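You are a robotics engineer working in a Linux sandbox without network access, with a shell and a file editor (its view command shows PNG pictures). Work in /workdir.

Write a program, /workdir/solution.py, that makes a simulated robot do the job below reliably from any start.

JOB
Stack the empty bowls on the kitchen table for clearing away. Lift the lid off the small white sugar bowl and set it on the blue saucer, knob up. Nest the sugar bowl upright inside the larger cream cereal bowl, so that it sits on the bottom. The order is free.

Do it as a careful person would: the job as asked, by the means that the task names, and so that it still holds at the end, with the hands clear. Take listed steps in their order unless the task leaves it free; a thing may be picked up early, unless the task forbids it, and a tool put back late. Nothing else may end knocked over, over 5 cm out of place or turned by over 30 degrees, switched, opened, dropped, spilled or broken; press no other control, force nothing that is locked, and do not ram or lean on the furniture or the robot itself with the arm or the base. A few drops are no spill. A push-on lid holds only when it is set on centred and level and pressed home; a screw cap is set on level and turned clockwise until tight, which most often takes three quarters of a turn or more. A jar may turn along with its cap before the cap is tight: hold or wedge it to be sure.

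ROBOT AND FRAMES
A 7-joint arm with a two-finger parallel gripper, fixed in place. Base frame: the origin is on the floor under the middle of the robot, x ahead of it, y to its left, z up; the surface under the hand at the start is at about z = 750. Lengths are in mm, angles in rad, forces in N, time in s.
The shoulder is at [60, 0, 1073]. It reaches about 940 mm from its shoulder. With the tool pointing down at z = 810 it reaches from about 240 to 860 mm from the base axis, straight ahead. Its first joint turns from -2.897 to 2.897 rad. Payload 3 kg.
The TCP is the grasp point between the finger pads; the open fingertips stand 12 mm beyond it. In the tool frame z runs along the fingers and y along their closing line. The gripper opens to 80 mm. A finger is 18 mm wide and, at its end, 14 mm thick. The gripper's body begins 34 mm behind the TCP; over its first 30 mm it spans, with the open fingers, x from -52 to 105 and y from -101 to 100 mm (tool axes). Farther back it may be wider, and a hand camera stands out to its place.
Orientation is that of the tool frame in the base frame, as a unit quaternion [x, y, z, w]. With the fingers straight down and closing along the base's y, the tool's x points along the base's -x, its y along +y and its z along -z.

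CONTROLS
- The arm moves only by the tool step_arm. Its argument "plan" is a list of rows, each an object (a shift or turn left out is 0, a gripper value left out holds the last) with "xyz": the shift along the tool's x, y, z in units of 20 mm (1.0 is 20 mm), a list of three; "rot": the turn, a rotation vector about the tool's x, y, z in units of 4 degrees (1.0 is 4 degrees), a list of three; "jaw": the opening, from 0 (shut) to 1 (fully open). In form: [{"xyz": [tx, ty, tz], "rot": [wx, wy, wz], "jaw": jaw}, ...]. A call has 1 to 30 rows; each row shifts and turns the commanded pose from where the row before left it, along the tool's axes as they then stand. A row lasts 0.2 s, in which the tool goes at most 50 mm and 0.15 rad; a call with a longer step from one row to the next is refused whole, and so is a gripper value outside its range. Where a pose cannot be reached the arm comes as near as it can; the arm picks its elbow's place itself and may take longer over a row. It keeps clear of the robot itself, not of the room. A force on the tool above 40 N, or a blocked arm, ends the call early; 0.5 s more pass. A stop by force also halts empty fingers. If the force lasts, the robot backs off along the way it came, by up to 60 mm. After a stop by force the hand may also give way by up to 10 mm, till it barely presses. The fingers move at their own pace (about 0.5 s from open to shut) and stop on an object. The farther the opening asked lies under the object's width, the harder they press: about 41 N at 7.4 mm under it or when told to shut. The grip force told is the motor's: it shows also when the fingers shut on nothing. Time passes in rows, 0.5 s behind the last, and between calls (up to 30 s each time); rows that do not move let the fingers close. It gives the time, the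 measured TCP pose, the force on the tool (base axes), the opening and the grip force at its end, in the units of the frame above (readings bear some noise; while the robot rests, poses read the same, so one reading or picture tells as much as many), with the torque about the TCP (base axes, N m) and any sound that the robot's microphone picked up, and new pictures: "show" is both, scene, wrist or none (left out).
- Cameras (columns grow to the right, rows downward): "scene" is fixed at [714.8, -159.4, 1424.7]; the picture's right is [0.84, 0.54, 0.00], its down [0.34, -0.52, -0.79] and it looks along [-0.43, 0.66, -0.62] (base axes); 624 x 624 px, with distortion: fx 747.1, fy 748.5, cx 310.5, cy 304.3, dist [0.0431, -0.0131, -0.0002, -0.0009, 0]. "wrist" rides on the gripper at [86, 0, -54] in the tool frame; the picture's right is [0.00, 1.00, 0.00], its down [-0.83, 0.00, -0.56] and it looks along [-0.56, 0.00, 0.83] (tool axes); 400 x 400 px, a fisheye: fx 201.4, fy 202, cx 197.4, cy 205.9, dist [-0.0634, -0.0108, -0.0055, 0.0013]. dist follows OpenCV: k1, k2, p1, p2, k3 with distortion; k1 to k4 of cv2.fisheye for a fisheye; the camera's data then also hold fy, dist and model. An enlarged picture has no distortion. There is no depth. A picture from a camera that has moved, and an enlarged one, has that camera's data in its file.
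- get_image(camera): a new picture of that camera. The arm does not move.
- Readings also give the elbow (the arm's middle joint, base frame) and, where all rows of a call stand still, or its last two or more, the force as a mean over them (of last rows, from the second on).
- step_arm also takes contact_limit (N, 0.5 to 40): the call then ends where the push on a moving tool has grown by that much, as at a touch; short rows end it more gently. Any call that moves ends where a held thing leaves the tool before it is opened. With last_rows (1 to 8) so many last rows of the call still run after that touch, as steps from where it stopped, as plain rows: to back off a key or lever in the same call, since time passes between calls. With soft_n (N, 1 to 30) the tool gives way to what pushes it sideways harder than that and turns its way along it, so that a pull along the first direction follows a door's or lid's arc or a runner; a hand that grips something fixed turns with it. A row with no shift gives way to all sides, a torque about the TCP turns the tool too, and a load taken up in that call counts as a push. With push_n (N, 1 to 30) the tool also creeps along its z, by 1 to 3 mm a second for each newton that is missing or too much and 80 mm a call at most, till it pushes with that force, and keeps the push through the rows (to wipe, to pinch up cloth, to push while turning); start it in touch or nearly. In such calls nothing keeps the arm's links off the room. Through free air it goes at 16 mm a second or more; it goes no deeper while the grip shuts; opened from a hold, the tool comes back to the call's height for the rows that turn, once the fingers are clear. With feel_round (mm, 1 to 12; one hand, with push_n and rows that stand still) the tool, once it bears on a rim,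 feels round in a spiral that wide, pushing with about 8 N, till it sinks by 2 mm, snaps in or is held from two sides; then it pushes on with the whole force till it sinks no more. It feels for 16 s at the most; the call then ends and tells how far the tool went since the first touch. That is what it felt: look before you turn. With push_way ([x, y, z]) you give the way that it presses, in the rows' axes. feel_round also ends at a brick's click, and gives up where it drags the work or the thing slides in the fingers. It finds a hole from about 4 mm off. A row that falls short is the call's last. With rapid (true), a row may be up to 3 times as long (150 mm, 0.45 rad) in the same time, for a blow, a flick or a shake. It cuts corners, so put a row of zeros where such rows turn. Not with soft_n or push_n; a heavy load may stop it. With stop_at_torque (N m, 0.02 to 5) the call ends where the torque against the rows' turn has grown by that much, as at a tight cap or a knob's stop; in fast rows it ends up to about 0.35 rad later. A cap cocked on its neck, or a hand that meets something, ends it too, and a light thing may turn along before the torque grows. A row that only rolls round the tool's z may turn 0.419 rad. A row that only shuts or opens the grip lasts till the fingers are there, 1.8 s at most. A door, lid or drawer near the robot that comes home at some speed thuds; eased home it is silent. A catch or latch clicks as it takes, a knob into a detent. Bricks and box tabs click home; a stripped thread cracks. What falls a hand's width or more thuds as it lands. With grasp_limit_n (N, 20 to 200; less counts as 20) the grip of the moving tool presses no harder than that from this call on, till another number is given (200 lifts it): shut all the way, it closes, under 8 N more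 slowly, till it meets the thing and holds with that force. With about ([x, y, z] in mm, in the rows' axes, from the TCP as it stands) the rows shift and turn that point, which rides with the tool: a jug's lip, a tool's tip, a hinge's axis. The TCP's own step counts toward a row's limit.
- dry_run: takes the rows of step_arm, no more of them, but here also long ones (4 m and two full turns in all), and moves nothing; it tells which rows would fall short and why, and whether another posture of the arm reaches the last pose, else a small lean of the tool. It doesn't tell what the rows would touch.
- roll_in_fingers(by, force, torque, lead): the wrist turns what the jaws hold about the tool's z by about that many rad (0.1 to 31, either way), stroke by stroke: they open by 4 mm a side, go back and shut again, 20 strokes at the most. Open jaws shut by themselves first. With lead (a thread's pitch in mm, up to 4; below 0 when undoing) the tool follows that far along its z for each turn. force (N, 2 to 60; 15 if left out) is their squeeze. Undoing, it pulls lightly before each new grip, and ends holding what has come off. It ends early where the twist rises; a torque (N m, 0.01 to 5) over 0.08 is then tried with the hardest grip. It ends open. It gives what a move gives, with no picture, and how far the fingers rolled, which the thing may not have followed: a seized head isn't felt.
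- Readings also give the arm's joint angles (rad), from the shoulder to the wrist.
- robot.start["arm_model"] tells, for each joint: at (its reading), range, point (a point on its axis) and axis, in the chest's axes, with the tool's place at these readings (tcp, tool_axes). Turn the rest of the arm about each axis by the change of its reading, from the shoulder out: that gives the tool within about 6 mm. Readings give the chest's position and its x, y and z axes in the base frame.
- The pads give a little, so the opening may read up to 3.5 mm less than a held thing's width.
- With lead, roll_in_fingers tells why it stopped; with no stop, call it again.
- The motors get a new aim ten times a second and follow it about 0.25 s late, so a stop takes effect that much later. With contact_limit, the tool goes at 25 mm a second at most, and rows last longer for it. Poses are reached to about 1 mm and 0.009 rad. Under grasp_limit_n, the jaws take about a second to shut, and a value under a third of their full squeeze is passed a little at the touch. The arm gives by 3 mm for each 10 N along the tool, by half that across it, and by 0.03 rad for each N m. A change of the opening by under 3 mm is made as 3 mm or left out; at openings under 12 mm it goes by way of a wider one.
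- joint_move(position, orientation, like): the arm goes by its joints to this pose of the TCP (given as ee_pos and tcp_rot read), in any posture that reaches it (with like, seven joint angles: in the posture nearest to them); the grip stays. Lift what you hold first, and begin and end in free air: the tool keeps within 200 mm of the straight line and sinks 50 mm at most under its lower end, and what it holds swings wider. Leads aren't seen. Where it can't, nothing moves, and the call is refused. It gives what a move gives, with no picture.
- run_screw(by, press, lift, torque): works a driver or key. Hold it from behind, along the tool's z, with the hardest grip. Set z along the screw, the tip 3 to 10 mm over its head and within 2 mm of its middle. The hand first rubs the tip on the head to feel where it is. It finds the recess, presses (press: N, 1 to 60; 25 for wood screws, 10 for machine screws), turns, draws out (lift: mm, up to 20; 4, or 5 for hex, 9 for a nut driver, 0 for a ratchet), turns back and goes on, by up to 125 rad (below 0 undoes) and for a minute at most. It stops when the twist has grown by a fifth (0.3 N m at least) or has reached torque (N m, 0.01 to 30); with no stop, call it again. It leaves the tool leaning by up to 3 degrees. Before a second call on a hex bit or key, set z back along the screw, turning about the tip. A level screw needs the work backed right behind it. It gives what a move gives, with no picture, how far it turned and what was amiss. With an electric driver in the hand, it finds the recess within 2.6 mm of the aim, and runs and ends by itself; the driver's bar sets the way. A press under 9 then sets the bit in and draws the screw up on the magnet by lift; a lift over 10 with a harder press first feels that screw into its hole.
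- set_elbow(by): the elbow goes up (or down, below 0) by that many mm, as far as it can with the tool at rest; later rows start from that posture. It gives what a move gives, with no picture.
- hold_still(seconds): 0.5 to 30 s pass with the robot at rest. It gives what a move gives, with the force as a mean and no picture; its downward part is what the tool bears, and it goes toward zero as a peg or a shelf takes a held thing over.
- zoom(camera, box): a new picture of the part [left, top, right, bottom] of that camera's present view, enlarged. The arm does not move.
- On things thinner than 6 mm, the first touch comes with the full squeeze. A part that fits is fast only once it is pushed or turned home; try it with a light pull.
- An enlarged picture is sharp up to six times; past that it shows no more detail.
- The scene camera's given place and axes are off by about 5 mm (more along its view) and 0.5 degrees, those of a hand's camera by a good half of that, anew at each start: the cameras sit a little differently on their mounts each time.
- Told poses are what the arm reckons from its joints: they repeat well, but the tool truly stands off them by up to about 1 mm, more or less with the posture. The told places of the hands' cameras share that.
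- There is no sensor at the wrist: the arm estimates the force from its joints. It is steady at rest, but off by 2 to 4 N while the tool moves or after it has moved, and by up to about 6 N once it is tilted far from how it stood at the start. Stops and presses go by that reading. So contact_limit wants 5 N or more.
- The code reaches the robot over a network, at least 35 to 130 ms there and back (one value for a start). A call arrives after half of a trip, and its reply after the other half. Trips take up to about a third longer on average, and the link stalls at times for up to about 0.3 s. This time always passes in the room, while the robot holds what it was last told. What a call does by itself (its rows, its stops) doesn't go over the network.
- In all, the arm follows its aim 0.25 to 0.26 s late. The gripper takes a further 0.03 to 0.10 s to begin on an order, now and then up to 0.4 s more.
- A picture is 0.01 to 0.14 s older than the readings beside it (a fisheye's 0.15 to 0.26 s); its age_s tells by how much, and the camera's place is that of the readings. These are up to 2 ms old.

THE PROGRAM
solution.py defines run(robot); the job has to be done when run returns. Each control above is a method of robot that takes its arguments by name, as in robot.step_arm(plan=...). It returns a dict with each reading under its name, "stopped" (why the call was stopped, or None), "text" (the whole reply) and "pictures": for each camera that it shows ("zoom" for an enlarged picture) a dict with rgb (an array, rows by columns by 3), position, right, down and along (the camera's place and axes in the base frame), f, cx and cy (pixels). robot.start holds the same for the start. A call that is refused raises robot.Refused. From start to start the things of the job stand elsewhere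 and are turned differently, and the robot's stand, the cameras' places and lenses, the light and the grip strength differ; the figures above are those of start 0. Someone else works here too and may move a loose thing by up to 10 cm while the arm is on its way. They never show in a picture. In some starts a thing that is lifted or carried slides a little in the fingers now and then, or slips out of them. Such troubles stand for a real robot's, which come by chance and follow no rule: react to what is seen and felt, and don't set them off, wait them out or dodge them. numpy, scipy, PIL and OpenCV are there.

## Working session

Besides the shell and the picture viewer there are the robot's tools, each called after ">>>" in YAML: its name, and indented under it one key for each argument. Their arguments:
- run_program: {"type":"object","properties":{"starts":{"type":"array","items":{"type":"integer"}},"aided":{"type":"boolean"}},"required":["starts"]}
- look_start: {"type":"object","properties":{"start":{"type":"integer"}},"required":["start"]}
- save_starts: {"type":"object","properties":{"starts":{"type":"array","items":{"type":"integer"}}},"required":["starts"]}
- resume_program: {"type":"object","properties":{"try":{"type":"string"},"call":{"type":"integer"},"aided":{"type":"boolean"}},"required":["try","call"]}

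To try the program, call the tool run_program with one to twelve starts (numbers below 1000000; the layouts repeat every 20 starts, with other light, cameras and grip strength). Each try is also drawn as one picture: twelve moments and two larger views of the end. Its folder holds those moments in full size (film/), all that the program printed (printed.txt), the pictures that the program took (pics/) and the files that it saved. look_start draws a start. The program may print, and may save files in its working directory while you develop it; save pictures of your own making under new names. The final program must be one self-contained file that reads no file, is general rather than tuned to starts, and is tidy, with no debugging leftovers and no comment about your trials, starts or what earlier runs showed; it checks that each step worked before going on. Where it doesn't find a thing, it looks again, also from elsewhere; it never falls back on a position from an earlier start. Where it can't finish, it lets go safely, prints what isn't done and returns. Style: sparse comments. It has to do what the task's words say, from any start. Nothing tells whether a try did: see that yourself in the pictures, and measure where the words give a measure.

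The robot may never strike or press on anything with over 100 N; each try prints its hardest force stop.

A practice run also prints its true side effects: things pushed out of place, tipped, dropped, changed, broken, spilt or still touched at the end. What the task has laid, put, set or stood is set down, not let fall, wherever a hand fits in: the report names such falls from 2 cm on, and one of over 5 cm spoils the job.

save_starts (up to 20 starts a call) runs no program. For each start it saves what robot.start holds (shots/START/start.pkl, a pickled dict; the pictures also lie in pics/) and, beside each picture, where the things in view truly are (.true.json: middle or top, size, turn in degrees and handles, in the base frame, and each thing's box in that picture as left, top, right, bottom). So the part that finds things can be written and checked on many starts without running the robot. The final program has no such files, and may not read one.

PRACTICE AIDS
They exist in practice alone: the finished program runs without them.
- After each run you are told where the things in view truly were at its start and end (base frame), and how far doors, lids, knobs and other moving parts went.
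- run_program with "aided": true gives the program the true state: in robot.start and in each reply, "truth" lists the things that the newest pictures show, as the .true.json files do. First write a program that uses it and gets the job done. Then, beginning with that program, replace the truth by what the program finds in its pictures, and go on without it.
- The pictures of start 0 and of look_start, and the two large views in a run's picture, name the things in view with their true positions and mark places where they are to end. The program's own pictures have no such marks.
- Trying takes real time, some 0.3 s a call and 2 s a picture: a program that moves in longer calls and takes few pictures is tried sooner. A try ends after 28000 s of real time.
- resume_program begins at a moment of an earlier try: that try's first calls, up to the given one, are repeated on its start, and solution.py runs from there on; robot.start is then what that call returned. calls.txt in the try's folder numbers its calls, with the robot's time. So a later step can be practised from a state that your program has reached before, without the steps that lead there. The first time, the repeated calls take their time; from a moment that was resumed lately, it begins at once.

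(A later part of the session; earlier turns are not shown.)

>>> run_program:
  starts: [20,21,22,23,24,25,26,27,28,29,30,31]
  aided: true

```text
start 20: the program ran to its end; ended at 40 s after 51 calls; force stops 0; side effects: none; picture: runs/004_start20/film.png
truly, at the start (base frame, mm): sugar bowl lid middle [431.0, 686.0, 826.0], turned -15.0 degrees; saucer middle [379.0, 434.0, 760.0], turned 71.0 degrees; sugar bowl middle [431.0, 686.0, 782.0], turned -15.0 degrees; cereal bowl top [540.0, 281.0, 758.0], turned 127.0 degrees; teaspoon middle [580.0, 127.0, 757.0], turned 45.0 degrees; cereal bowl middle [540.0, 281.0, 784.0], turned 127.0 degrees; tumbler middle [754.0, 260.0, 796.0], turned -45.0 degrees; dish cloth middle [735.0, -73.0, 751.0], its own corners [[513.0, -71.0, 751.0], [725.0, -286.0, 751.0], [946.0, -77.0, 751.0], [733.0, 138.0, 751.0]], 100% lying open; lid middle [827.0, 375.0, 960.0], turned -45.0 degrees
truly, at the end (base frame, mm): sugar bowl lid middle [385.0, 429.0, 774.0], turned -22.0 degrees; saucer middle [379.0, 434.0, 760.0], turned 71.0 degrees; sugar bowl middle [539.0, 280.0, 790.0], turned -46.0 degrees; cereal bowl top [540.0, 281.0, 758.0], turned 127.0 degrees; cereal bowl middle [540.0, 281.0, 784.0], turned 127.0 degrees; teaspoon middle [580.0, 127.0, 757.0], turned 45.0 degrees; bread roll middle [661.0, 433.0, 778.0]; tumbler middle [754.0, 260.0, 796.0], turned -45.0 degrees; bread tray middle [617.0, 482.0, 770.0], turned -45.0 degrees; bread roll middle [567.0, 528.0, 776.0]; water bottle middle [827.0, 375.0, 856.0], turned -45.0 degrees; dish cloth middle [735.0, -73.0, 751.0], its own corners [[513.0, -71.0, 751.0], [725.0, -286.0, 751.0], [946.0, -77.0, 751.0], [733.0, 138.0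, 751.0]], 100% lying open
lean 0.0
jaw 0 18.6 33.7 None
   # lidup sugar bowl lid [431.0, 686.0, 826.0] -> [431.0, 686.0, 854.0] tilt 0 rel [  0.   0. -14.] w 18.6
   # lidmid sugar bowl lid [431.0, 686.0, 854.0] -> [405.0, 559.0, 855.0] tilt 1 rel [  0.  -1. -13.] w 18.6
   # lidover sugar bowl lid [405.0, 559.0, 855.0] -> [378.0, 433.0, 855.0] tilt 0 rel [ -1.  -1. -13.] w 18.6
   # lidlow sugar bowl lid [378.0, 434.0, 855.0] -> [380.0, 434.0, 798.0] tilt 0 rel [  0.  -0. -14.] w 18.6
   # liddown sugar bowl lid [380.0, 434.0, 798.0] -> [379.0, 434.0, 774.0] tilt 0 rel [ -1.   0. -14.] w 18.6
jaw 45 44.6 0.1 None
   # liddone sugar bowl lid [379.0, 434.0, 774.0] -> [385.0, 429.0, 774.0] tilt 0 rel [   6.   -5. -127.] w 79.6
lean 0.0
jaw 0 5.5 33.9 None
   # bowlup sugar bowl [431.0, 686.0, 782.0] -> [430.0, 687.0, 819.0] tilt 2 rel [ 32. -17. -21.] w 5.5
   # bowlmid sugar bowl [430.0, 687.0, 819.0] -> [372.0, 581.0, 869.0] tilt 1 rel [ 32. -17. -21.] w 5.5
   # bowlover sugar bowl [373.0, 581.0, 869.0] -> [541.0, 283.0, 870.0] tilt 2 rel [ 19. -31. -21.] w 5.5
   # bowllow sugar bowl [541.0, 283.0, 870.0] -> [540.0, 280.0, 821.0] tilt 2 rel [ 19. -32. -21.] w 5.5
   # bowldown sugar bowl [540.0, 280.0, 821.0] -> [539.0, 280.0, 791.0] tilt 2 rel [ 19. -32. -22.] w 5.5
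jaw 28 27.5 0.0 None
END {'name': 'sugar bowl', 'centre': [539.0, 280.0, 790.0], 'size': [89.0, 89.0, 65.0], 'yaw': -46.0, 'tilt': 0, 'foot_top_z': [758.0, 823.0]} [540. 281. 784.] {'name': 'sugar bowl lid', 'centre': [385.0, 429.0, 774.0], 'size': [78.0, 78.0, 36.0], 'yaw': -22.0, 'tilt': 0, 'foot_top_z': [756.0, 792.0], 'handles': [[385.0, 429.0, 788.0]]} [379. 434. 760.]

start 21: the program ran to its end; ended at 39 s after 51 calls; force stops 0; side effects: none; picture: runs/004_start21/film.png
truly, at the start (base frame, mm): sugar bowl lid middle [840.0, 280.0, 826.0], turned -60.0 degrees; saucer middle [569.0, 147.0, 760.0], turned 44.0 degrees; sugar bowl middle [840.0, 280.0, 782.0], turned -60.0 degrees; cereal bowl top [558.0, -89.0, 758.0], turned -168.0 degrees; cereal bowl middle [558.0, -89.0, 784.0], turned -168.0 degrees; teaspoon middle [550.0, -220.0, 757.0], turned 0.0 degrees; bread roll middle [823.0, -62.0, 778.0]; bread roll middle [824.0, 73.0, 776.0]; bread tray middle [827.0, 5.0, 770.0], turned -90.0 degrees; tumbler middle [767.0, -250.0, 796.0], turned -90.0 degrees; lid middle [900.0, -220.0, 960.0], turned -90.0 degrees
truly, at the end (base frame, mm): sugar bowl lid middle [568.0, 147.0, 774.0], turned -59.0 degrees; saucer middle [569.0, 147.0, 760.0], turned 44.0 degrees; sugar bowl middle [559.0, -89.0, 790.0], turned -91.0 degrees; cereal bowl top [558.0, -89.0, 758.0], turned -168.0 degrees; cereal bowl middle [558.0, -89.0, 784.0], turned -168.0 degrees; teaspoon middle [550.0, -220.0, 757.0], turned 0.0 degrees; tumbler middle [767.0, -250.0, 796.0], turned -90.0 degrees; bread roll middle [823.0, -62.0, 778.0]; bread tray middle [827.0, 5.0, 770.0], turned -90.0 degrees; bread roll middle [824.0, 73.0, 776.0];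 lid middle [900.0, -220.0, 960.0], turned -90.0 degrees; water bottle middle [900.0, -220.0, 856.0], turned -90.0 degrees; dish cloth middle [518.0, -471.0, 751.0], its own corners [[363.0, -312.0, 751.0], [360.0, -615.0, 751.0], [664.0, -623.0, 751.0], [666.0, -321.0, 751.0]], 100% lying open
lean 11.0
jaw 0 18.4 38.6 None
   # lidup sugar bowl lid [840.0, 280.0, 826.0] -> [839.0, 280.0, 853.0] tilt 0 rel [ -0.   1. -15.] w 18.4
   # lidmid sugar bowl lid [839.0, 280.0, 853.0] -> [704.0, 214.0, 852.0] tilt 2 rel [ -0.   0. -16.] w 18.4
   # lidover sugar bowl lid [704.0, 214.0, 852.0] -> [569.0, 147.0, 852.0] tilt 3 rel [ -1.   0. -15.] w 18.4
   # lidlow sugar bowl lid [568.0, 147.0, 852.0] -> [569.0, 147.0, 799.0] tilt 5 rel [ -1.   0. -16.] w 18.4
   # liddown sugar bowl lid [569.0, 147.0, 799.0] -> [569.0, 146.0, 777.0] tilt 4 rel [ -2.  -0. -16.] w 18.4
jaw 45 44.4 0.1 None
   # liddone sugar bowl lid [569.0, 146.0, 777.0] -> [568.0, 147.0, 774.0] tilt 0 rel [  -1.    0. -125.] w 79.6
lean 11.0
jaw 0 5.6 37.9 None
   # bowlup sugar bowl [840.0, 280.0, 782.0] -> [838.0, 283.0, 817.0] tilt 0 rel [ 11. -34. -22.] w 5.6
   # bowlmid sugar bowl [838.0, 283.0, 817.0] -> [726.0, 242.0, 867.0] tilt 0 rel [ 12. -33. -23.] w 5.6
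   # bowlover sugar bowl [726.0, 242.0, 867.0] -> [559.0, -89.0, 868.0] tilt 1 rel [ -6. -35. -23.] w 5.6
   # bowllow sugar bowl [559.0, -89.0, 868.0] -> [558.0, -89.0, 821.0] tilt 1 rel [ -6. -35. -23.] w 5.6
   # bowldown sugar bowl [558.0, -89.0, 821.0] -> [558.0, -89.0, 791.0] tilt 1 rel [ -6. -36. -24.] w 5.6
jaw 28 27.6 0.1 None
END {'name': 'sugar bowl', 'centre': [559.0, -89.0, 790.0], 'size': [89.0, 89.0, 65.0], 'yaw': -91.0, 'tilt': 0, 'foot_top_z': [758.0, 823.0]} [558. -89. 784.] {'name': 'sugar bowl lid', 'centre': [568.0, 147.0, 774.0], 'size': [78.0, 78.0, 36.0], 'yaw': -59.0, 'tilt': 0, 'foot_top_z': [756.0, 792.0], 'handles': [[568.0, 147.0, 788.0]]} [569. 147. 760.]

start 22: the program ran to its end; ended at 44 s after 51 calls; force stops 0; side effects: none; picture: runs/004_start22/film.png
truly, at the start (base frame, mm): sugar bowl lid middle [431.0, 686.0, 826.0], turned -15.0 degrees; saucer middle [284.0, 338.0, 760.0], turned 32.0 degrees; sugar bowl middle [431.0, 686.0, 782.0], turned -15.0 degrees; cereal bowl top [509.0, 243.0, 758.0], turned -24.0 degrees; cereal bowl middle [509.0, 243.0, 784.0], turned -24.0 degrees; teaspoon middle [580.0, 127.0, 757.0], turned 45.0 degrees
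truly, at the end (base frame, mm): sugar bowl lid middle [285.0, 338.0, 774.0], turned -20.0 degrees; saucer middle [284.0, 338.0, 760.0], turned 32.0 degrees; sugar bowl middle [508.0, 245.0, 790.0], turned -49.0 degrees; cereal bowl top [508.0, 245.0, 758.0], turned -24.0 degrees; cereal bowl middle [508.0, 245.0, 784.0], turned -24.0 degrees; teaspoon middle [580.0, 127.0, 757.0], turned 45.0 degrees; bread roll middle [661.0, 433.0, 778.0]; tumbler middle [754.0, 260.0, 796.0], turned -45.0 degrees; bread tray middle [617.0, 482.0, 770.0], turned -45.0 degrees; bread roll middle [567.0, 528.0, 776.0]; lid middle [827.0, 375.0, 960.0], turned -45.0 degrees; water bottle middle [827.0, 375.0, 856.0], turned -45.0 degrees; dish cloth middle [735.0, -73.0, 751.0], its own corners [[513.0, -71.0, 751.0], [725.0, -286.0, 751.0], [946.0, -77.0, 751.0], [733.0, 138.0, 751.0]], 100% lying open
lean 0.0
jaw 0 18.6 39.6 None
   # lidup sugar bowl lid [431.0, 686.0, 826.0] -> [431.0, 685.0, 854.0] tilt 1 rel [ -0.  -1. -14.] w 18.6
   # lidmid sugar bowl lid [431.0, 685.0, 854.0] -> [358.0, 512.0, 854.0] tilt 1 rel [  1.   0. -14.] w 18.6
   # lidover sugar bowl lid [358.0, 512.0, 854.0] -> [284.0, 338.0, 853.0] tilt 0 rel [ -0.  -0. -14.] w 18.6
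   # lidlow sugar bowl lid [284.0, 338.0, 853.0] -> [284.0, 338.0, 799.0] tilt 0 rel [  0.  -0. -14.] w 18.6
   # liddown sugar bowl lid [284.0, 338.0, 799.0] -> [285.0, 338.0, 774.0] tilt 0 rel [  0.   0. -14.] w 18.6
jaw 45 44.5 0.1 None
lean 0.0
jaw 0 5.4 39.8 None
   # bowlup sugar bowl [431.0, 686.0, 782.0] -> [430.0, 687.0, 820.0] tilt 1 rel [ 32. -18. -21.] w 5.4
   # bowlmid sugar bowl [430.0, 687.0, 820.0] -> [372.0, 580.0, 868.0] tilt 1 rel [ 33. -18. -21.] w 5.4
   # bowlover sugar bowl [372.0, 580.0, 868.0] -> [509.0, 244.0, 867.0] tilt 1 rel [ 18. -33. -22.] w 5.4
   # bowllow sugar bowl [509.0, 244.0, 867.0] -> [509.0, 243.0, 821.0] tilt 1 rel [ 17. -33. -21.] w 5.4
   # bowldown sugar bowl [509.0, 243.0, 821.0] -> [508.0, 244.0, 791.0] tilt 1 rel [ 17. -32. -22.] w 5.4
jaw 28 28.5 0.1 None
END {'name': 'sugar bowl', 'centre': [508.0, 245.0, 790.0], 'size': [89.0, 89.0, 65.0], 'yaw': -49.0, 'tilt': 0, 'foot_top_z': [758.0, 823.0]} [508. 245. 784.] {'name': 'sugar bowl lid', 'centre': [285.0, 338.0, 774.0], 'size': [78.0, 78.0, 36.0], 'yaw': -20.0, 'tilt': 0, 'foot_top_z': [756.0, 792.0], 'handles': [[285.0, 338.0, 788.0]]} [284. 338. 760.]

start 23: the program ran to its end; ended at 45 s after 51 calls; force stops 0; side effects: none; picture: runs/004_start23/film.png
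truly, at the start (base frame, mm): sugar bowl lid middle [740.0, 230.0, 826.0], turned -60.0 degrees; saucer middle [540.0, 110.0, 760.0], turned -90.0 degrees; sugar bowl middle [740.0, 230.0, 782.0], turned -60.0 degrees; cereal bowl top [386.0, -98.0, 758.0], turned -106.0 degrees; cereal bowl middle [386.0, -98.0, 784.0], turned -106.0 degrees; teaspoon middle [450.0, -270.0, 757.0], turned 0.0 degrees; lid middle [800.0, -270.0, 960.0], turned -90.0 degrees; tumbler middle [667.0, -300.0, 796.0], turned -90.0 degrees; bread roll middle [723.0, -112.0, 778.0]; water bottle middle [800.0, -270.0, 856.0], turned -90.0 degrees
truly, at the end (base frame, mm): sugar bowl lid middle [540.0, 110.0, 774.0], turned -66.0 degrees; saucer middle [540.0, 110.0, 760.0], turned -90.0 degrees; sugar bowl middle [386.0, -97.0, 790.0], turned -96.0 degrees; cereal bowl top [387.0, -95.0, 758.0], turned -106.0 degrees; cereal bowl middle [387.0, -95.0, 784.0], turned -106.0 degrees; teaspoon middle [450.0, -270.0, 757.0], turned 0.0 degrees; bread roll middle [723.0, -112.0, 778.0]; tumbler middle [667.0, -300.0, 796.0], turned -90.0 degrees; bread tray middle [727.0, -45.0, 770.0], turned -90.0 degrees; bread roll middle [724.0, 23.0, 776.0]; lid middle [800.0, -270.0, 960.0], turned -90.0 degrees
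lean 0.0
jaw 0 18.8 25.0 None
   # lidup sugar bowl lid [740.0, 230.0, 826.0] -> [739.0, 230.0, 855.0] tilt 1 rel [ -1.  -0. -13.] w 18.8
   # lidmid sugar bowl lid [739.0, 230.0, 855.0] -> [639.0, 170.0, 855.0] tilt 0 rel [ -0.  -0. -13.] w 18.8
   # lidover sugar bowl lid [639.0, 170.0, 855.0] -> [540.0, 110.0, 855.0] tilt 0 rel [ -1.  -0. -13.] w 18.8
   # lidlow sugar bowl lid [540.0, 110.0, 855.0] -> [540.0, 109.0, 799.0] tilt 0 rel [ -1.  -0. -14.] w 18.8
   # liddown sugar bowl lid [540.0, 109.0, 799.0] -> [540.0, 110.0, 774.0] tilt 0 rel [ -1.  -0. -14.] w 18.8
jaw 45 44.8 0.0 None
lean 0.0
jaw 0 5.0 25.2 None
   # bowlup sugar bowl [740.0, 230.0, 782.0] -> [740.0, 231.0, 821.0] tilt 3 rel [ 12. -36. -19.] w 5.0
   # bowlmid sugar bowl [740.0, 231.0, 821.0] -> [625.0, 193.0, 870.0] tilt 3 rel [ 12. -35. -20.] w 5.0
   # bowlover sugar bowl [625.0, 193.0, 870.0] -> [385.0, -99.0, 873.0] tilt 5 rel [-11. -37. -16.] w 4.6
   # bowllow sugar bowl [385.0, -98.0, 873.0] -> [386.0, -99.0, 822.0] tilt 5 rel [-11. -36. -16.] w 4.6
   # bowldown sugar bowl [386.0, -99.0, 822.0] -> [386.0, -98.0, 793.0] tilt 5 rel [-11. -37. -16.] w 4.6
jaw 28 27.6 0.1 None
   # done sugar bowl [386.0, -98.0, 793.0] -> [386.0, -97.0, 790.0] tilt 0 rel [   1.    1. -140.] w 80.0
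   # done cereal bowl [386.0, -98.0, 784.0] -> [387.0, -95.0, 784.0] tilt 0 rel [   2.    3. -146.] w 80.0
END {'name': 'sugar bowl', 'centre': [386.0, -97.0, 790.0], 'size': [89.0, 89.0, 65.0], 'yaw': -96.0, 'tilt': 0, 'foot_top_z': [758.0, 823.0]} [387. -95. 784.] {'name': 'sugar bowl lid', 'centre': [540.0, 110.0, 774.0], 'size': [78.0, 78.0, 36.0], 'yaw': -66.0, 'tilt': 0, 'foot_top_z': [756.0, 792.0], 'handles': [[540.0, 110.0, 788.0]]} [540. 110. 760.]

start 24: the program ran to its end; ended at 30 s after 40 calls; force stops 0; side effects: none; picture: runs/004_start24/film.png
truly, at the start (base frame, mm): sugar bowl lid middle [431.0, 686.0, 826.0], turned -15.0 degrees; saucer middle [365.0, 426.0, 760.0], turned 4.0 degrees; sugar bowl middle [431.0, 686.0, 782.0], turned -15.0 degrees; cereal bowl top [414.0, 115.0, 758.0], turned 46.0 degrees; tea towel middle [202.0, 586.0, 753.0], its own corners [[3.0, 549.0, 751.0], [8.0, 547.0, 753.0], [12.0, 552.0, 754.0], [15.0, 555.0, 756.0]], 26% lying open; bread roll middle [567.0, 528.0, 776.0]
truly, at the end (base frame, mm): sugar bowl lid middle [366.0, 425.0, 774.0], turned -22.0 degrees; saucer middle [365.0, 426.0, 760.0], turned 4.0 degrees; sugar bowl middle [369.0, 659.0, 787.0], turned -8.0 degrees; cereal bowl top [414.0, 115.0, 758.0], turned 46.0 degrees; tea towel middle [202.0, 586.0, 753.0], its own corners [[3.0, 549.0, 751.0], [8.0, 547.0, 753.0], [12.0, 553.0, 754.0], [15.0, 556.0, 756.0]], 26% lying open; bread roll middle [567.0, 528.0, 776.0]; bread tray middle [617.0, 482.0, 770.0], turned -45.0 degrees; bread roll middle [661.0, 433.0, 778.0]
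lean 0.0
jaw 0 18.8 29.8 None
   # lidup sugar bowl lid [431.0, 686.0, 826.0] -> [430.0, 686.0, 855.0] tilt 0 rel [ -1.   0. -13.] w 18.8
   # lidmid sugar bowl lid [430.0, 686.0, 855.0] -> [397.0, 556.0, 856.0] tilt 1 rel [ -1.  -0. -13.] w 18.8
   # lidover sugar bowl lid [397.0, 556.0, 856.0] -> [364.0, 427.0, 856.0] tilt 1 rel [ -1.   1. -14.] w 18.8
   # lidlow sugar bowl lid [364.0, 427.0, 856.0] -> [365.0, 426.0, 799.0] tilt 1 rel [ -1.  -0. -13.] w 18.8
   # liddown sugar bowl lid [365.0, 426.0, 799.0] -> [366.0, 425.0, 775.0] tilt 1 rel [  0.   0. -13.] w 18.8
jaw 45 44.6 0.2 None
lean 0.0
jaw 0 5.9 30.1 None
   # bowlup sugar bowl [431.0, 686.0, 782.0] -> [429.0, 688.0, 817.0] tilt 0 rel [ 32. -16. -22.] w 5.9
go [340. 599. 890.] [ 6.9 10.9 -4.9] stopped in row 6: the held thing left the tool; the commanded pose is now the measured one [1.5, -1.0, 1.0]
   # bowlmid sugar bowl [429.0, 688.0, 817.0] -> [369.0, 659.0, 787.0] tilt 9 rel [ 22.  49. -98.] w 0.0
LOST BOWL

start 25: the program ran to its end; ended at 39 s after 51 calls; force stops 0; side effects: none; picture: runs/004_start25/film.png
truly, at the start (base frame, mm): sugar bowl lid middle [396.0, 721.0, 826.0], turned -15.0 degrees; saucer middle [339.0, 495.0, 760.0], turned -45.0 degrees; sugar bowl middle [396.0, 721.0, 782.0], turned -15.0 degrees; cereal bowl top [358.0, 238.0, 758.0], turned 5.0 degrees; tea towel middle [166.0, 621.0, 753.0], its own corners [[-33.0, 584.0, 751.0], [-28.0, 582.0, 753.0], [-24.0, 587.0, 754.0], [-21.0, 591.0, 756.0]], 26% lying open
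truly, at the end (base frame, mm): sugar bowl lid middle [339.0, 495.0, 774.0], turned -17.0 degrees; saucer middle [339.0, 495.0, 760.0], turned -45.0 degrees; sugar bowl middle [360.0, 235.0, 790.0], turned -41.0 degrees; cereal bowl top [358.0, 239.0, 758.0], turned 5.0 degrees; cereal bowl middle [358.0, 239.0, 784.0], turned 5.0 degrees; teaspoon middle [544.0, 163.0, 757.0], turned 45.0 degrees; bread roll middle [626.0, 468.0, 778.0]; tumbler middle [719.0, 295.0, 796.0], turned -45.0 degrees; bread tray middle [581.0, 518.0, 770.0], turned -45.0 degrees; bread roll middle [531.0, 564.0, 776.0]
lean 1.0
jaw 0 18.6 34.4 None
   # lidup sugar bowl lid [396.0, 721.0, 826.0] -> [396.0, 721.0, 857.0] tilt 1 rel [ -0.   0. -12.] w 18.6
   # lidmid sugar bowl lid [396.0, 721.0, 857.0] -> [367.0, 609.0, 856.0] tilt 0 rel [ -1.   1. -13.] w 18.6
   # lidover sugar bowl lid [367.0, 609.0, 856.0] -> [339.0, 496.0, 856.0] tilt 0 rel [ -0.   1. -13.] w 18.6
   # lidlow sugar bowl lid [339.0, 496.0, 856.0] -> [339.0, 496.0, 798.0] tilt 0 rel [  0.   1. -14.] w 18.6
   # liddown sugar bowl lid [339.0, 496.0, 798.0] -> [339.0, 495.0, 774.0] tilt 0 rel [ -0.   1. -14.] w 18.6
jaw 45 44.5 0.1 None
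lean 1.0
jaw 0 5.4 35.4 None
   # bowlup sugar bowl [396.0, 721.0, 782.0] -> [395.0, 723.0, 819.0] tilt 1 rel [ 34. -14. -21.] w 5.4
   # bowlmid sugar bowl [395.0, 723.0, 819.0] -> [343.0, 614.0, 870.0] tilt 1 rel [ 33. -14. -20.] w 5.4
   # bowlover sugar bowl [343.0, 614.0, 870.0] -> [356.0, 238.0, 869.0] tilt 1 rel [ 23. -27. -21.] w 5.4
   # bowllow sugar bowl [356.0, 238.0, 869.0] -> [358.0, 238.0, 821.0] tilt 1 rel [ 23. -27. -20.] w 5.4
   # bowldown sugar bowl [358.0, 238.0, 821.0] -> [359.0, 236.0, 792.0] tilt 4 rel [ 24. -29. -18.] w 4.8
jaw 28 27.5 0.1 None
   # done sugar bowl [359.0, 236.0, 792.0] -> [360.0, 235.0, 790.0] tilt 0 rel [   3.   -3. -140.] w 80.0
END {'name': 'sugar bowl', 'centre': [360.0, 235.0, 790.0], 'size': [89.0, 89.0, 65.0], 'yaw': -41.0, 'tilt': 0, 'foot_top_z': [758.0, 823.0]} [358. 239. 784.] {'name': 'sugar bowl lid', 'centre': [339.0, 495.0, 774.0], 'size': [78.0, 78.0, 36.0], 'yaw': -17.0, 'tilt': 0, 'foot_top_z': [756.0, 792.0], 'handles': [[339.0, 495.0, 788.0]]} [339. 495. 760.]

start 26: the program ran to its end; ended at 38 s after 51 calls; force stops 0; side effects: none; picture: runs/004_start26/film.png
truly, at the start (base frame, mm): sugar bowl lid middle [431.0, 686.0, 826.0], turned -15.0 degrees; saucer middle [355.0, 460.0, 760.0], turned -43.0 degrees; sugar bowl middle [431.0, 686.0, 782.0], turned -15.0 degrees; cereal bowl top [339.0, 196.0, 758.0], turned -155.0 degrees; cereal bowl middle [339.0, 196.0, 784.0], turned -155.0 degrees; teaspoon middle [580.0, 128.0, 757.0], turned 45.0 degrees; bread roll middle [567.0, 529.0, 776.0]; bread roll middle [661.0, 433.0, 778.0]
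truly, at the end (base frame, mm): sugar bowl lid middle [355.0, 460.0, 774.0], turned -19.0 degrees; saucer middle [355.0, 460.0, 760.0], turned -43.0 degrees; sugar bowl middle [339.0, 196.0, 790.0], turned -42.0 degrees; cereal bowl top [338.0, 196.0, 758.0], turned -155.0 degrees; cereal bowl middle [338.0, 196.0, 784.0], turned -155.0 degrees; teaspoon middle [580.0, 128.0, 757.0], turned 45.0 degrees; bread roll middle [661.0, 433.0, 778.0]; bread roll middle [567.0, 529.0, 776.0]; bread tray middle [616.0, 482.0, 770.0], turned -45.0 degrees; tumbler middle [754.0, 260.0, 796.0], turned -45.0 degrees
lean 0.0
jaw 0 18.3 40.4 None
   # lidup sugar bowl lid [431.0, 686.0, 826.0] -> [431.0, 687.0, 855.0] tilt 0 rel [  0.   1. -13.] w 18.3
   # lidmid sugar bowl lid [431.0, 687.0, 855.0] -> [393.0, 573.0, 855.0] tilt 0 rel [  1.   0. -14.] w 18.3
   # lidover sugar bowl lid [393.0, 573.0, 855.0] -> [355.0, 461.0, 855.0] tilt 1 rel [  0.   1. -14.] w 18.3
   # lidlow sugar bowl lid [355.0, 461.0, 855.0] -> [355.0, 460.0, 799.0] tilt 0 rel [ -0.   1. -13.] w 18.3
   # liddown sugar bowl lid [355.0, 460.0, 799.0] -> [355.0, 460.0, 774.0] tilt 0 rel [ -0.   0. -14.] w 18.3
jaw 45 44.5 0.0 None
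lean 0.0
jaw 0 5.5 40.2 None
   # bowlup sugar bowl [431.0, 686.0, 782.0] -> [429.0, 687.0, 818.0] tilt 1 rel [ 32. -17. -22.] w 5.5
   # bowlmid sugar bowl [429.0, 687.0, 818.0] -> [371.0, 582.0, 868.0] tilt 1 rel [ 32. -17. -21.] w 5.5
   # bowlover sugar bowl [371.0, 582.0, 868.0] -> [338.0, 196.0, 868.0] tilt 2 rel [ 21. -30. -22.] w 5.5
   # bowllow sugar bowl [338.0, 196.0, 868.0] -> [340.0, 196.0, 821.0] tilt 2 rel [ 22. -30. -21.] w 5.5
   # bowldown sugar bowl [340.0, 196.0, 821.0] -> [339.0, 196.0, 792.0] tilt 2 rel [ 21. -30. -21.] w 5.5
jaw 28 27.3 0.0 None
END {'name': 'sugar bowl', 'centre': [339.0, 196.0, 790.0], 'size': [89.0, 89.0, 65.0], 'yaw': -42.0, 'tilt': 0, 'foot_top_z': [758.0, 823.0]} [338. 196. 784.] {'name': 'sugar bowl lid', 'centre': [355.0, 460.0, 774.0], 'size': [78.0, 78.0, 36.0], 'yaw': -19.0, 'tilt': 0, 'foot_top_z': [756.0, 792.0], 'handles': [[355.0, 460.0, 788.0]]} [355. 460. 760.]

start 27: the program ran to its end; ended at 43 s after 51 calls; force stops 0; side effects: none; picture: runs/004_start27/film.png
truly, at the start (base frame, mm): sugar bowl lid middle [360.0, 757.0, 826.0], turned -15.0 degrees; saucer middle [242.0, 479.0, 760.0], turned 143.0 degrees; sugar bowl middle [360.0, 757.0, 782.0], turned -15.0 degrees; cereal bowl top [344.0, 272.0, 758.0], turned -161.0 degrees; cereal bowl middle [344.0, 272.0, 784.0], turned -161.0 degrees; teaspoon middle [509.0, 198.0, 757.0], turned 45.0 degrees; lid middle [756.0, 446.0, 960.0], turned -45.0 degrees; tumbler middle [684.0, 330.0, 796.0], turned -45.0 degrees; bread roll middle [590.0, 503.0, 778.0]; bread tray middle [546.0, 553.0, 770.0], turned -45.0 degrees
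truly, at the end (base frame, mm): sugar bowl lid middle [242.0, 479.0, 774.0], turned -13.0 degrees; saucer middle [242.0, 479.0, 760.0], turned 143.0 degrees; sugar bowl middle [344.0, 272.0, 790.0], turned -40.0 degrees; cereal bowl top [344.0, 272.0, 758.0], turned -161.0 degrees; cereal bowl middle [344.0, 272.0, 784.0], turned -161.0 degrees; teaspoon middle [509.0, 198.0, 757.0], turned 45.0 degrees; bread roll middle [590.0, 503.0, 778.0]; tumbler middle [684.0, 330.0, 796.0], turned -45.0 degrees; bread tray middle [546.0, 553.0, 770.0], turned -45.0 degrees; bread roll middle [496.0, 599.0, 776.0]; lid middle [756.0, 446.0, 960.0], turned -45.0 degrees
lean 6.000000000000001
jaw 0 18.9 22.9 None
   # lidup sugar bowl lid [360.0, 757.0, 826.0] -> [360.0, 757.0, 856.0] tilt 0 rel [  0.   0. -13.] w 18.9
   # lidmid sugar bowl lid [360.0, 757.0, 856.0] -> [303.0, 618.0, 855.0] tilt 0 rel [  0.   0. -13.] w 18.9
   # lidover sugar bowl lid [303.0, 618.0, 855.0] -> [242.0, 479.0, 854.0] tilt 0 rel [  0.  -0. -14.] w 18.9
   # lidlow sugar bowl lid [242.0, 480.0, 854.0] -> [242.0, 478.0, 799.0] tilt 0 rel [  0.   0. -14.] w 18.9
   # liddown sugar bowl lid [242.0, 478.0, 799.0] -> [242.0, 479.0, 774.0] tilt 0 rel [  1.   0. -14.] w 18.9
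jaw 45 44.9 0.0 None
lean 7.0
jaw 0 6.0 23.2 None
   # bowlup sugar bowl [360.0, 757.0, 782.0] -> [359.0, 757.0, 817.0] tilt 1 rel [ 35. -14. -22.] w 6.0
   # bowlmid sugar bowl [359.0, 757.0, 817.0] -> [315.0, 645.0, 869.0] tilt 1 rel [ 35. -15. -22.] w 6.0
   # bowlover sugar bowl [315.0, 645.0, 869.0] -> [345.0, 273.0, 869.0] tilt 1 rel [ 26. -27. -22.] w 6.0
   # bowllow sugar bowl [345.0, 273.0, 869.0] -> [344.0, 272.0, 821.0] tilt 1 rel [ 25. -27. -22.] w 6.0
   # bowldown sugar bowl [344.0, 272.0, 821.0] -> [344.0, 273.0, 791.0] tilt 1 rel [ 26. -27. -22.] w 6.0
jaw 28 27.8 0.0 None
END {'name': 'sugar bowl', 'centre': [344.0, 272.0, 790.0], 'size': [89.0, 89.0, 65.0], 'yaw': -40.0, 'tilt': 0, 'foot_top_z': [758.0, 823.0]} [344. 272. 784.] {'name': 'sugar bowl lid', 'centre': [242.0, 479.0, 774.0], 'size': [78.0, 78.0, 36.0], 'yaw': -13.0, 'tilt': 0, 'foot_top_z': [756.0, 792.0], 'handles': [[242.0, 479.0, 788.0]]} [242. 479. 760.]

start 28: the program ran to its end; ended at 45 s after 51 calls; force stops 0; side effects: none; picture: runs/004_start28/film.png
truly, at the start (base frame, mm): sugar bowl lid middle [740.0, 280.0, 826.0], turned -60.0 degrees; saucer middle [428.0, 170.0, 760.0], turned -94.0 degrees; sugar bowl middle [740.0, 280.0, 782.0], turned -60.0 degrees; cereal bowl top [518.0, -23.0, 758.0], turned 168.0 degrees; teaspoon middle [450.0, -220.0, 757.0], turned 0.0 degrees; tumbler middle [667.0, -250.0, 796.0], turned -90.0 degrees; lid middle [800.0, -220.0, 960.0], turned -90.0 degrees; cereal bowl middle [518.0, -23.0, 784.0], turned 168.0 degrees; water bottle middle [800.0, -220.0, 856.0], turned -90.0 degrees; dish cloth middle [418.0, -471.0, 751.0], its own corners [[262.0, -312.0, 751.0], [260.0, -615.0, 751.0], [564.0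, -623.0, 751.0], [566.0, -321.0, 751.0]], 100% lying open; bread roll middle [723.0, -62.0, 778.0]; bread tray middle [727.0, 5.0, 770.0], turned -90.0 degrees
truly, at the end (base frame, mm): sugar bowl lid middle [429.0, 170.0, 774.0], turned -57.0 degrees; saucer middle [428.0, 170.0, 760.0], turned -94.0 degrees; sugar bowl middle [517.0, -24.0, 790.0], turned -85.0 degrees; cereal bowl top [518.0, -23.0, 758.0], turned 168.0 degrees; cereal bowl middle [518.0, -23.0, 784.0], turned 168.0 degrees; bread roll middle [723.0, -62.0, 778.0]; teaspoon middle [450.0, -220.0, 757.0], turned 0.0 degrees; bread tray middle [727.0, 5.0, 770.0], turned -90.0 degrees; bread roll middle [724.0, 73.0, 776.0]; tumbler middle [667.0, -250.0, 796.0], turned -90.0 degrees; lid middle [800.0, -220.0, 960.0], turned -90.0 degrees; water bottle middle [800.0, -220.0, 856.0], turned -90.0 degrees; tea towel middle [507.0, 372.0, 753.0], its own corners [[340.0, 486.0, 751.0], [342.0, 481.0, 753.0], [349.0, 482.0, 754.0], [353.0, 482.0, 756.0]], 26% lying open
lean 0.0
jaw 0 18.6 25.0 None
   # lidup sugar bowl lid [740.0, 280.0, 826.0] -> [740.0, 279.0, 856.0] tilt 0 rel [  0.  -1. -12.] w 18.6
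   # lidmid sugar bowl lid [740.0, 279.0, 856.0] -> [584.0, 224.0, 855.0] tilt 0 rel [  0.  -1. -13.] w 18.6
   # lidover sugar bowl lid [584.0, 224.0, 855.0] -> [428.0, 170.0, 855.0] tilt 0 rel [ -0.   0. -13.] w 18.6
   # lidlow sugar bowl lid [428.0, 170.0, 855.0] -> [428.0, 169.0, 798.0] tilt 0 rel [ -0.  -0. -14.] w 18.6
   # liddown sugar bowl lid [428.0, 169.0, 798.0] -> [429.0, 170.0, 774.0] tilt 0 rel [  0.  -1. -14.] w 18.6
jaw 45 44.8 0.1 None
lean 0.0
jaw 0 5.7 24.3 None
   # bowlup sugar bowl [740.0, 280.0, 782.0] -> [739.0, 281.0, 819.0] tilt 1 rel [ 14. -34. -21.] w 5.7
   # bowlmid sugar bowl [739.0, 281.0, 819.0] -> [628.0, 235.0, 869.0] tilt 1 rel [ 14. -35. -21.] w 5.7
   # bowlover sugar bowl [628.0, 235.0, 869.0] -> [519.0, -22.0, 868.0] tilt 1 rel [ -2. -36. -22.] w 5.7
   # bowllow sugar bowl [519.0, -22.0, 868.0] -> [517.0, -24.0, 821.0] tilt 1 rel [ -2. -37. -22.] w 5.7
   # bowldown sugar bowl [517.0, -24.0, 821.0] -> [517.0, -23.0, 791.0] tilt 1 rel [ -3. -37. -22.] w 5.7
jaw 28 27.7 0.1 None
END {'name': 'sugar bowl', 'centre': [517.0, -24.0, 790.0], 'size': [89.0, 89.0, 65.0], 'yaw': -85.0, 'tilt': 0, 'foot_top_z': [758.0, 823.0]} [518. -23. 784.] {'name': 'sugar bowl lid', 'centre': [429.0, 170.0, 774.0], 'size': [78.0, 78.0, 36.0], 'yaw': -57.0, 'tilt': 0, 'foot_top_z': [756.0, 792.0], 'handles': [[429.0, 170.0, 788.0]]} [428. 170. 760.]

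start 29: the program ran to its end; ended at 40 s after 51 calls; force stops 0; side effects: none; picture: runs/004_start29/film.png
truly, at the start (base frame, mm): sugar bowl lid middle [757.0, -361.0, 826.0], turned -105.0 degrees; saucer middle [530.0, -304.0, 760.0], turned -135.0 degrees; sugar bowl middle [757.0, -361.0, 782.0], turned -105.0 degrees; cereal bowl top [305.0, -235.0, 758.0], turned 32.0 degrees; cereal bowl middle [305.0, -235.0, 784.0], turned 32.0 degrees; tea towel middle [657.0, -131.0, 753.0], its own corners [[619.0, 68.0, 751.0], [617.0, 63.0, 753.0], [623.0, 59.0, 754.0], [626.0, 56.0, 756.0]], 26% lying open
truly, at the end (base frame, mm): sugar bowl lid middle [529.0, -303.0, 774.0], turned -110.0 degrees; saucer middle [530.0, -304.0, 760.0], turned -135.0 degrees; sugar bowl middle [304.0, -235.0, 790.0], turned -121.0 degrees; cereal bowl top [305.0, -235.0, 758.0], turned 31.0 degrees; cereal bowl middle [305.0, -235.0, 784.0], turned 31.0 degrees; teaspoon middle [198.0, -509.0, 757.0], turned -45.0 degrees; tea towel middle [657.0, -131.0, 753.0], its own corners [[619.0, 68.0, 751.0], [617.0, 63.0, 753.0], [623.0, 59.0, 754.0], [626.0, 56.0, 756.0]], 26% lying open; bread roll middle [599.0, -496.0, 776.0]; bread tray middle [553.0, -546.0, 770.0], turned -135.0 degrees; bread roll middle [503.0, -591.0, 778.0]
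lean 0.0
jaw 0 18.8 25.5 None
   # lidup sugar bowl lid [757.0, -361.0, 826.0] -> [757.0, -359.0, 854.0] tilt 0 rel [  0.   2. -14.] w 18.8
   # lidmid sugar bowl lid [757.0, -359.0, 854.0] -> [644.0, -332.0, 854.0] tilt 0 rel [  0.   1. -14.] w 18.8
   # lidover sugar bowl lid [644.0, -332.0, 854.0] -> [530.0, -302.0, 854.0] tilt 0 rel [  1.   1. -13.] w 18.8
   # lidlow sugar bowl lid [530.0, -303.0, 854.0] -> [530.0, -304.0, 799.0] tilt 0 rel [ -0.   1. -14.] w 18.8
   # liddown sugar bowl lid [530.0, -304.0, 799.0] -> [529.0, -303.0, 774.0] tilt 0 rel [ -0.   2. -14.] w 18.8
jaw 45 44.8 0.0 None
lean 0.0
jaw 0 5.6 25.2 None
   # bowlup sugar bowl [757.0, -361.0, 782.0] -> [757.0, -359.0, 819.0] tilt 2 rel [-17. -32. -20.] w 5.6
   # bowlmid sugar bowl [757.0, -359.0, 819.0] -> [652.0, -303.0, 869.0] tilt 1 rel [-16. -31. -21.] w 5.6
   # bowlover sugar bowl [652.0, -303.0, 869.0] -> [304.0, -235.0, 869.0] tilt 1 rel [-26. -26. -22.] w 5.6
   # bowllow sugar bowl [305.0, -235.0, 869.0] -> [304.0, -235.0, 821.0] tilt 1 rel [-25. -26. -22.] w 5.6
   # bowldown sugar bowl [304.0, -235.0, 821.0] -> [305.0, -235.0, 792.0] tilt 2 rel [-25. -26. -21.] w 5.6
jaw 28 28.3 0.0 None
END {'name': 'sugar bowl', 'centre': [304.0, -235.0, 790.0], 'size': [89.0, 89.0, 65.0], 'yaw': -121.0, 'tilt': 0, 'foot_top_z': [758.0, 823.0]} [ 305. -235.  784.] {'name': 'sugar bowl lid', 'centre': [529.0, -303.0, 774.0], 'size': [78.0, 78.0, 36.0], 'yaw': -110.0, 'tilt': 0, 'foot_top_z': [756.0, 792.0], 'handles': [[529.0, -303.0, 788.0]]} [ 530. -304.  760.]

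start 30: the program ran to its end; ended at 42 s after 51 calls; force stops 0; side effects: none; picture: runs/004_start30/film.png
truly, at the start (base frame, mm): sugar bowl lid middle [396.0, 721.0, 826.0], turned -15.0 degrees; saucer middle [339.0, 495.0, 760.0], turned -45.0 degrees; sugar bowl middle [396.0, 721.0, 782.0], turned -15.0 degrees; cereal bowl top [438.0, 309.0, 758.0], turned 74.0 degrees; cereal bowl middle [438.0, 309.0, 784.0], turned 74.0 degrees; teaspoon middle [544.0, 163.0, 757.0], turned 45.0 degrees; tumbler middle [719.0, 295.0, 796.0], turned -45.0 degrees; dish cloth middle [699.0, -38.0, 751.0], its own corners [[477.0, -35.0, 751.0], [690.0, -251.0, 751.0], [910.0, -42.0, 751.0], [698.0, 174.0, 751.0]], 100% lying open
truly, at the end (base frame, mm): sugar bowl lid middle [338.0, 495.0, 774.0], turned -14.0 degrees; saucer middle [339.0, 495.0, 760.0], turned -45.0 degrees; sugar bowl middle [439.0, 308.0, 790.0], turned -40.0 degrees; cereal bowl top [438.0, 309.0, 758.0], turned 74.0 degrees; cereal bowl middle [438.0, 309.0, 784.0], turned 74.0 degrees; teaspoon middle [544.0, 163.0, 757.0], turned 45.0 degrees; bread roll middle [626.0, 468.0, 778.0]; bread tray middle [581.0, 518.0, 770.0], turned -45.0 degrees; bread roll middle [532.0, 564.0, 776.0]; tumbler middle [719.0, 295.0, 796.0], turned -45.0 degrees; lid middle [792.0, 410.0, 960.0], turned -45.0 degrees; water bottle middle [792.0, 410.0, 856.0], turned -45.0 degrees
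lean 1.0
jaw 0 18.8 26.9 None
   # lidup sugar bowl lid [396.0, 721.0, 826.0] -> [396.0, 722.0, 856.0] tilt 1 rel [  0.   0. -13.] w 18.8
   # lidmid sugar bowl lid [396.0, 722.0, 856.0] -> [369.0, 608.0, 855.0] tilt 1 rel [  0.   0. -14.] w 18.8
   # lidover sugar bowl lid [369.0, 608.0, 855.0] -> [339.0, 496.0, 855.0] tilt 0 rel [  0.   0. -14.] w 18.8
   # lidlow sugar bowl lid [340.0, 496.0, 855.0] -> [338.0, 494.0, 796.0] tilt 1 rel [  0.  -0. -17.] w 18.8
   # liddown sugar bowl lid [338.0, 494.0, 796.0] -> [338.0, 495.0, 774.0] tilt 0 rel [  0.   0. -16.] w 18.8
jaw 45 44.8 0.1 None
lean 1.0
jaw 0 5.6 26.6 None
   # bowlup sugar bowl [396.0, 721.0, 782.0] -> [395.0, 722.0, 819.0] tilt 1 rel [ 34. -16. -21.] w 5.6
   # bowlmid sugar bowl [395.0, 722.0, 819.0] -> [344.0, 613.0, 869.0] tilt 1 rel [ 34. -15. -21.] w 5.6
   # bowlover sugar bowl [344.0, 613.0, 868.0] -> [438.0, 309.0, 870.0] tilt 2 rel [ 24. -28. -20.] w 5.3
   # bowllow sugar bowl [438.0, 309.0, 870.0] -> [437.0, 308.0, 821.0] tilt 2 rel [ 24. -29. -21.] w 5.3
   # bowldown sugar bowl [437.0, 308.0, 821.0] -> [438.0, 309.0, 792.0] tilt 2 rel [ 23. -29. -20.] w 5.3
jaw 28 28.0 0.0 None
END {'name': 'sugar bowl', 'centre': [439.0, 308.0, 790.0], 'size': [89.0, 89.0, 65.0], 'yaw': -40.0, 'tilt': 0, 'foot_top_z': [758.0, 823.0]} [438. 309. 784.] {'name': 'sugar bowl lid', 'centre': [338.0, 495.0, 774.0], 'size': [78.0, 78.0, 36.0], 'yaw': -14.0, 'tilt': 0, 'foot_top_z': [756.0, 792.0], 'handles': [[338.0, 495.0, 788.0]]} [339. 495. 760.]

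start 31: the program ran to its end; ended at 44 s after 51 calls; force stops 0; side effects: none; picture: runs/004_start31/film.png
truly, at the start (base frame, mm): sugar bowl lid middle [790.0, 230.0, 826.0], turned -60.0 degrees; saucer middle [501.0, 81.0, 760.0], turned 89.0 degrees; sugar bowl middle [790.0, 230.0, 782.0], turned -60.0 degrees; cereal bowl top [367.0, -120.0, 758.0], turned 71.0 degrees; cereal bowl middle [367.0, -120.0, 784.0], turned 71.0 degrees; tea towel middle [557.0, 322.0, 753.0], its own corners [[390.0, 436.0, 751.0], [392.0, 431.0, 753.0], [399.0, 432.0, 754.0], [403.0, 432.0, 756.0]], 26% lying open
truly, at the end (base frame, mm): sugar bowl lid middle [501.0, 81.0, 774.0], turned -65.0 degrees; saucer middle [501.0, 81.0, 760.0], turned 89.0 degrees; sugar bowl middle [367.0, -120.0, 790.0], turned -100.0 degrees; cereal bowl top [368.0, -118.0, 758.0], turned 71.0 degrees; cereal bowl middle [368.0, -118.0, 784.0], turned 71.0 degrees; teaspoon middle [500.0, -270.0, 757.0], turned 0.0 degrees; tumbler middle [717.0, -300.0, 796.0], turned -90.0 degrees; bread roll middle [773.0, -112.0, 778.0]
lean 0.0
jaw 0 18.6 29.6 None
   # lidup sugar bowl lid [790.0, 230.0, 826.0] -> [790.0, 230.0, 853.0] tilt 1 rel [ -0.  -1. -14.] w 18.6
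   # lidmid sugar bowl lid [790.0, 230.0, 853.0] -> [646.0, 155.0, 854.0] tilt 0 rel [  1.  -1. -13.] w 18.6
   # lidover sugar bowl lid [646.0, 155.0, 854.0] -> [501.0, 80.0, 853.0] tilt 0 rel [ -0.  -1. -14.] w 18.6
   # lidlow sugar bowl lid [501.0, 80.0, 853.0] -> [501.0, 81.0, 797.0] tilt 0 rel [ -0.  -1. -16.] w 18.6
   # liddown sugar bowl lid [501.0, 81.0, 797.0] -> [501.0, 81.0, 774.0] tilt 0 rel [ -0.  -1. -16.] w 18.6
jaw 45 44.6 0.1 None
lean 0.0
jaw 0 5.5 29.7 None
   # bowlup sugar bowl [790.0, 230.0, 782.0] -> [790.0, 231.0, 817.0] tilt 1 rel [ 12. -36. -23.] w 5.5
   # bowlmid sugar bowl [790.0, 231.0, 817.0] -> [675.0, 196.0, 868.0] tilt 1 rel [ 11. -35. -23.] w 5.5
   # bowlover sugar bowl [675.0, 196.0, 868.0] -> [366.0, -120.0, 872.0] tilt 4 rel [-14. -35. -19.] w 4.8
   # bowllow sugar bowl [366.0, -120.0, 872.0] -> [366.0, -120.0, 821.0] tilt 4 rel [-15. -35. -19.] w 4.8
   # bowldown sugar bowl [366.0, -120.0, 821.0] -> [366.0, -120.0, 792.0] tilt 4 rel [-14. -36. -19.] w 4.8
jaw 28 27.7 0.0 None
   # done sugar bowl [366.0, -120.0, 792.0] -> [367.0, -120.0, 790.0] tilt 0 rel [   0.   -0. -140.] w 79.8
END {'name': 'sugar bowl', 'centre': [367.0, -120.0, 790.0], 'size': [89.0, 89.0, 65.0], 'yaw': -100.0, 'tilt': 0, 'foot_top_z': [758.0, 823.0]} [ 368. -118.  784.] {'name': 'sugar bowl lid', 'centre': [501.0, 81.0, 774.0], 'size': [78.0, 78.0, 36.0], 'yaw': -65.0, 'tilt': 0, 'foot_top_z': [756.0, 792.0], 'handles': [[501.0, 81.0, 788.0]]} [501.  81. 760.]
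```

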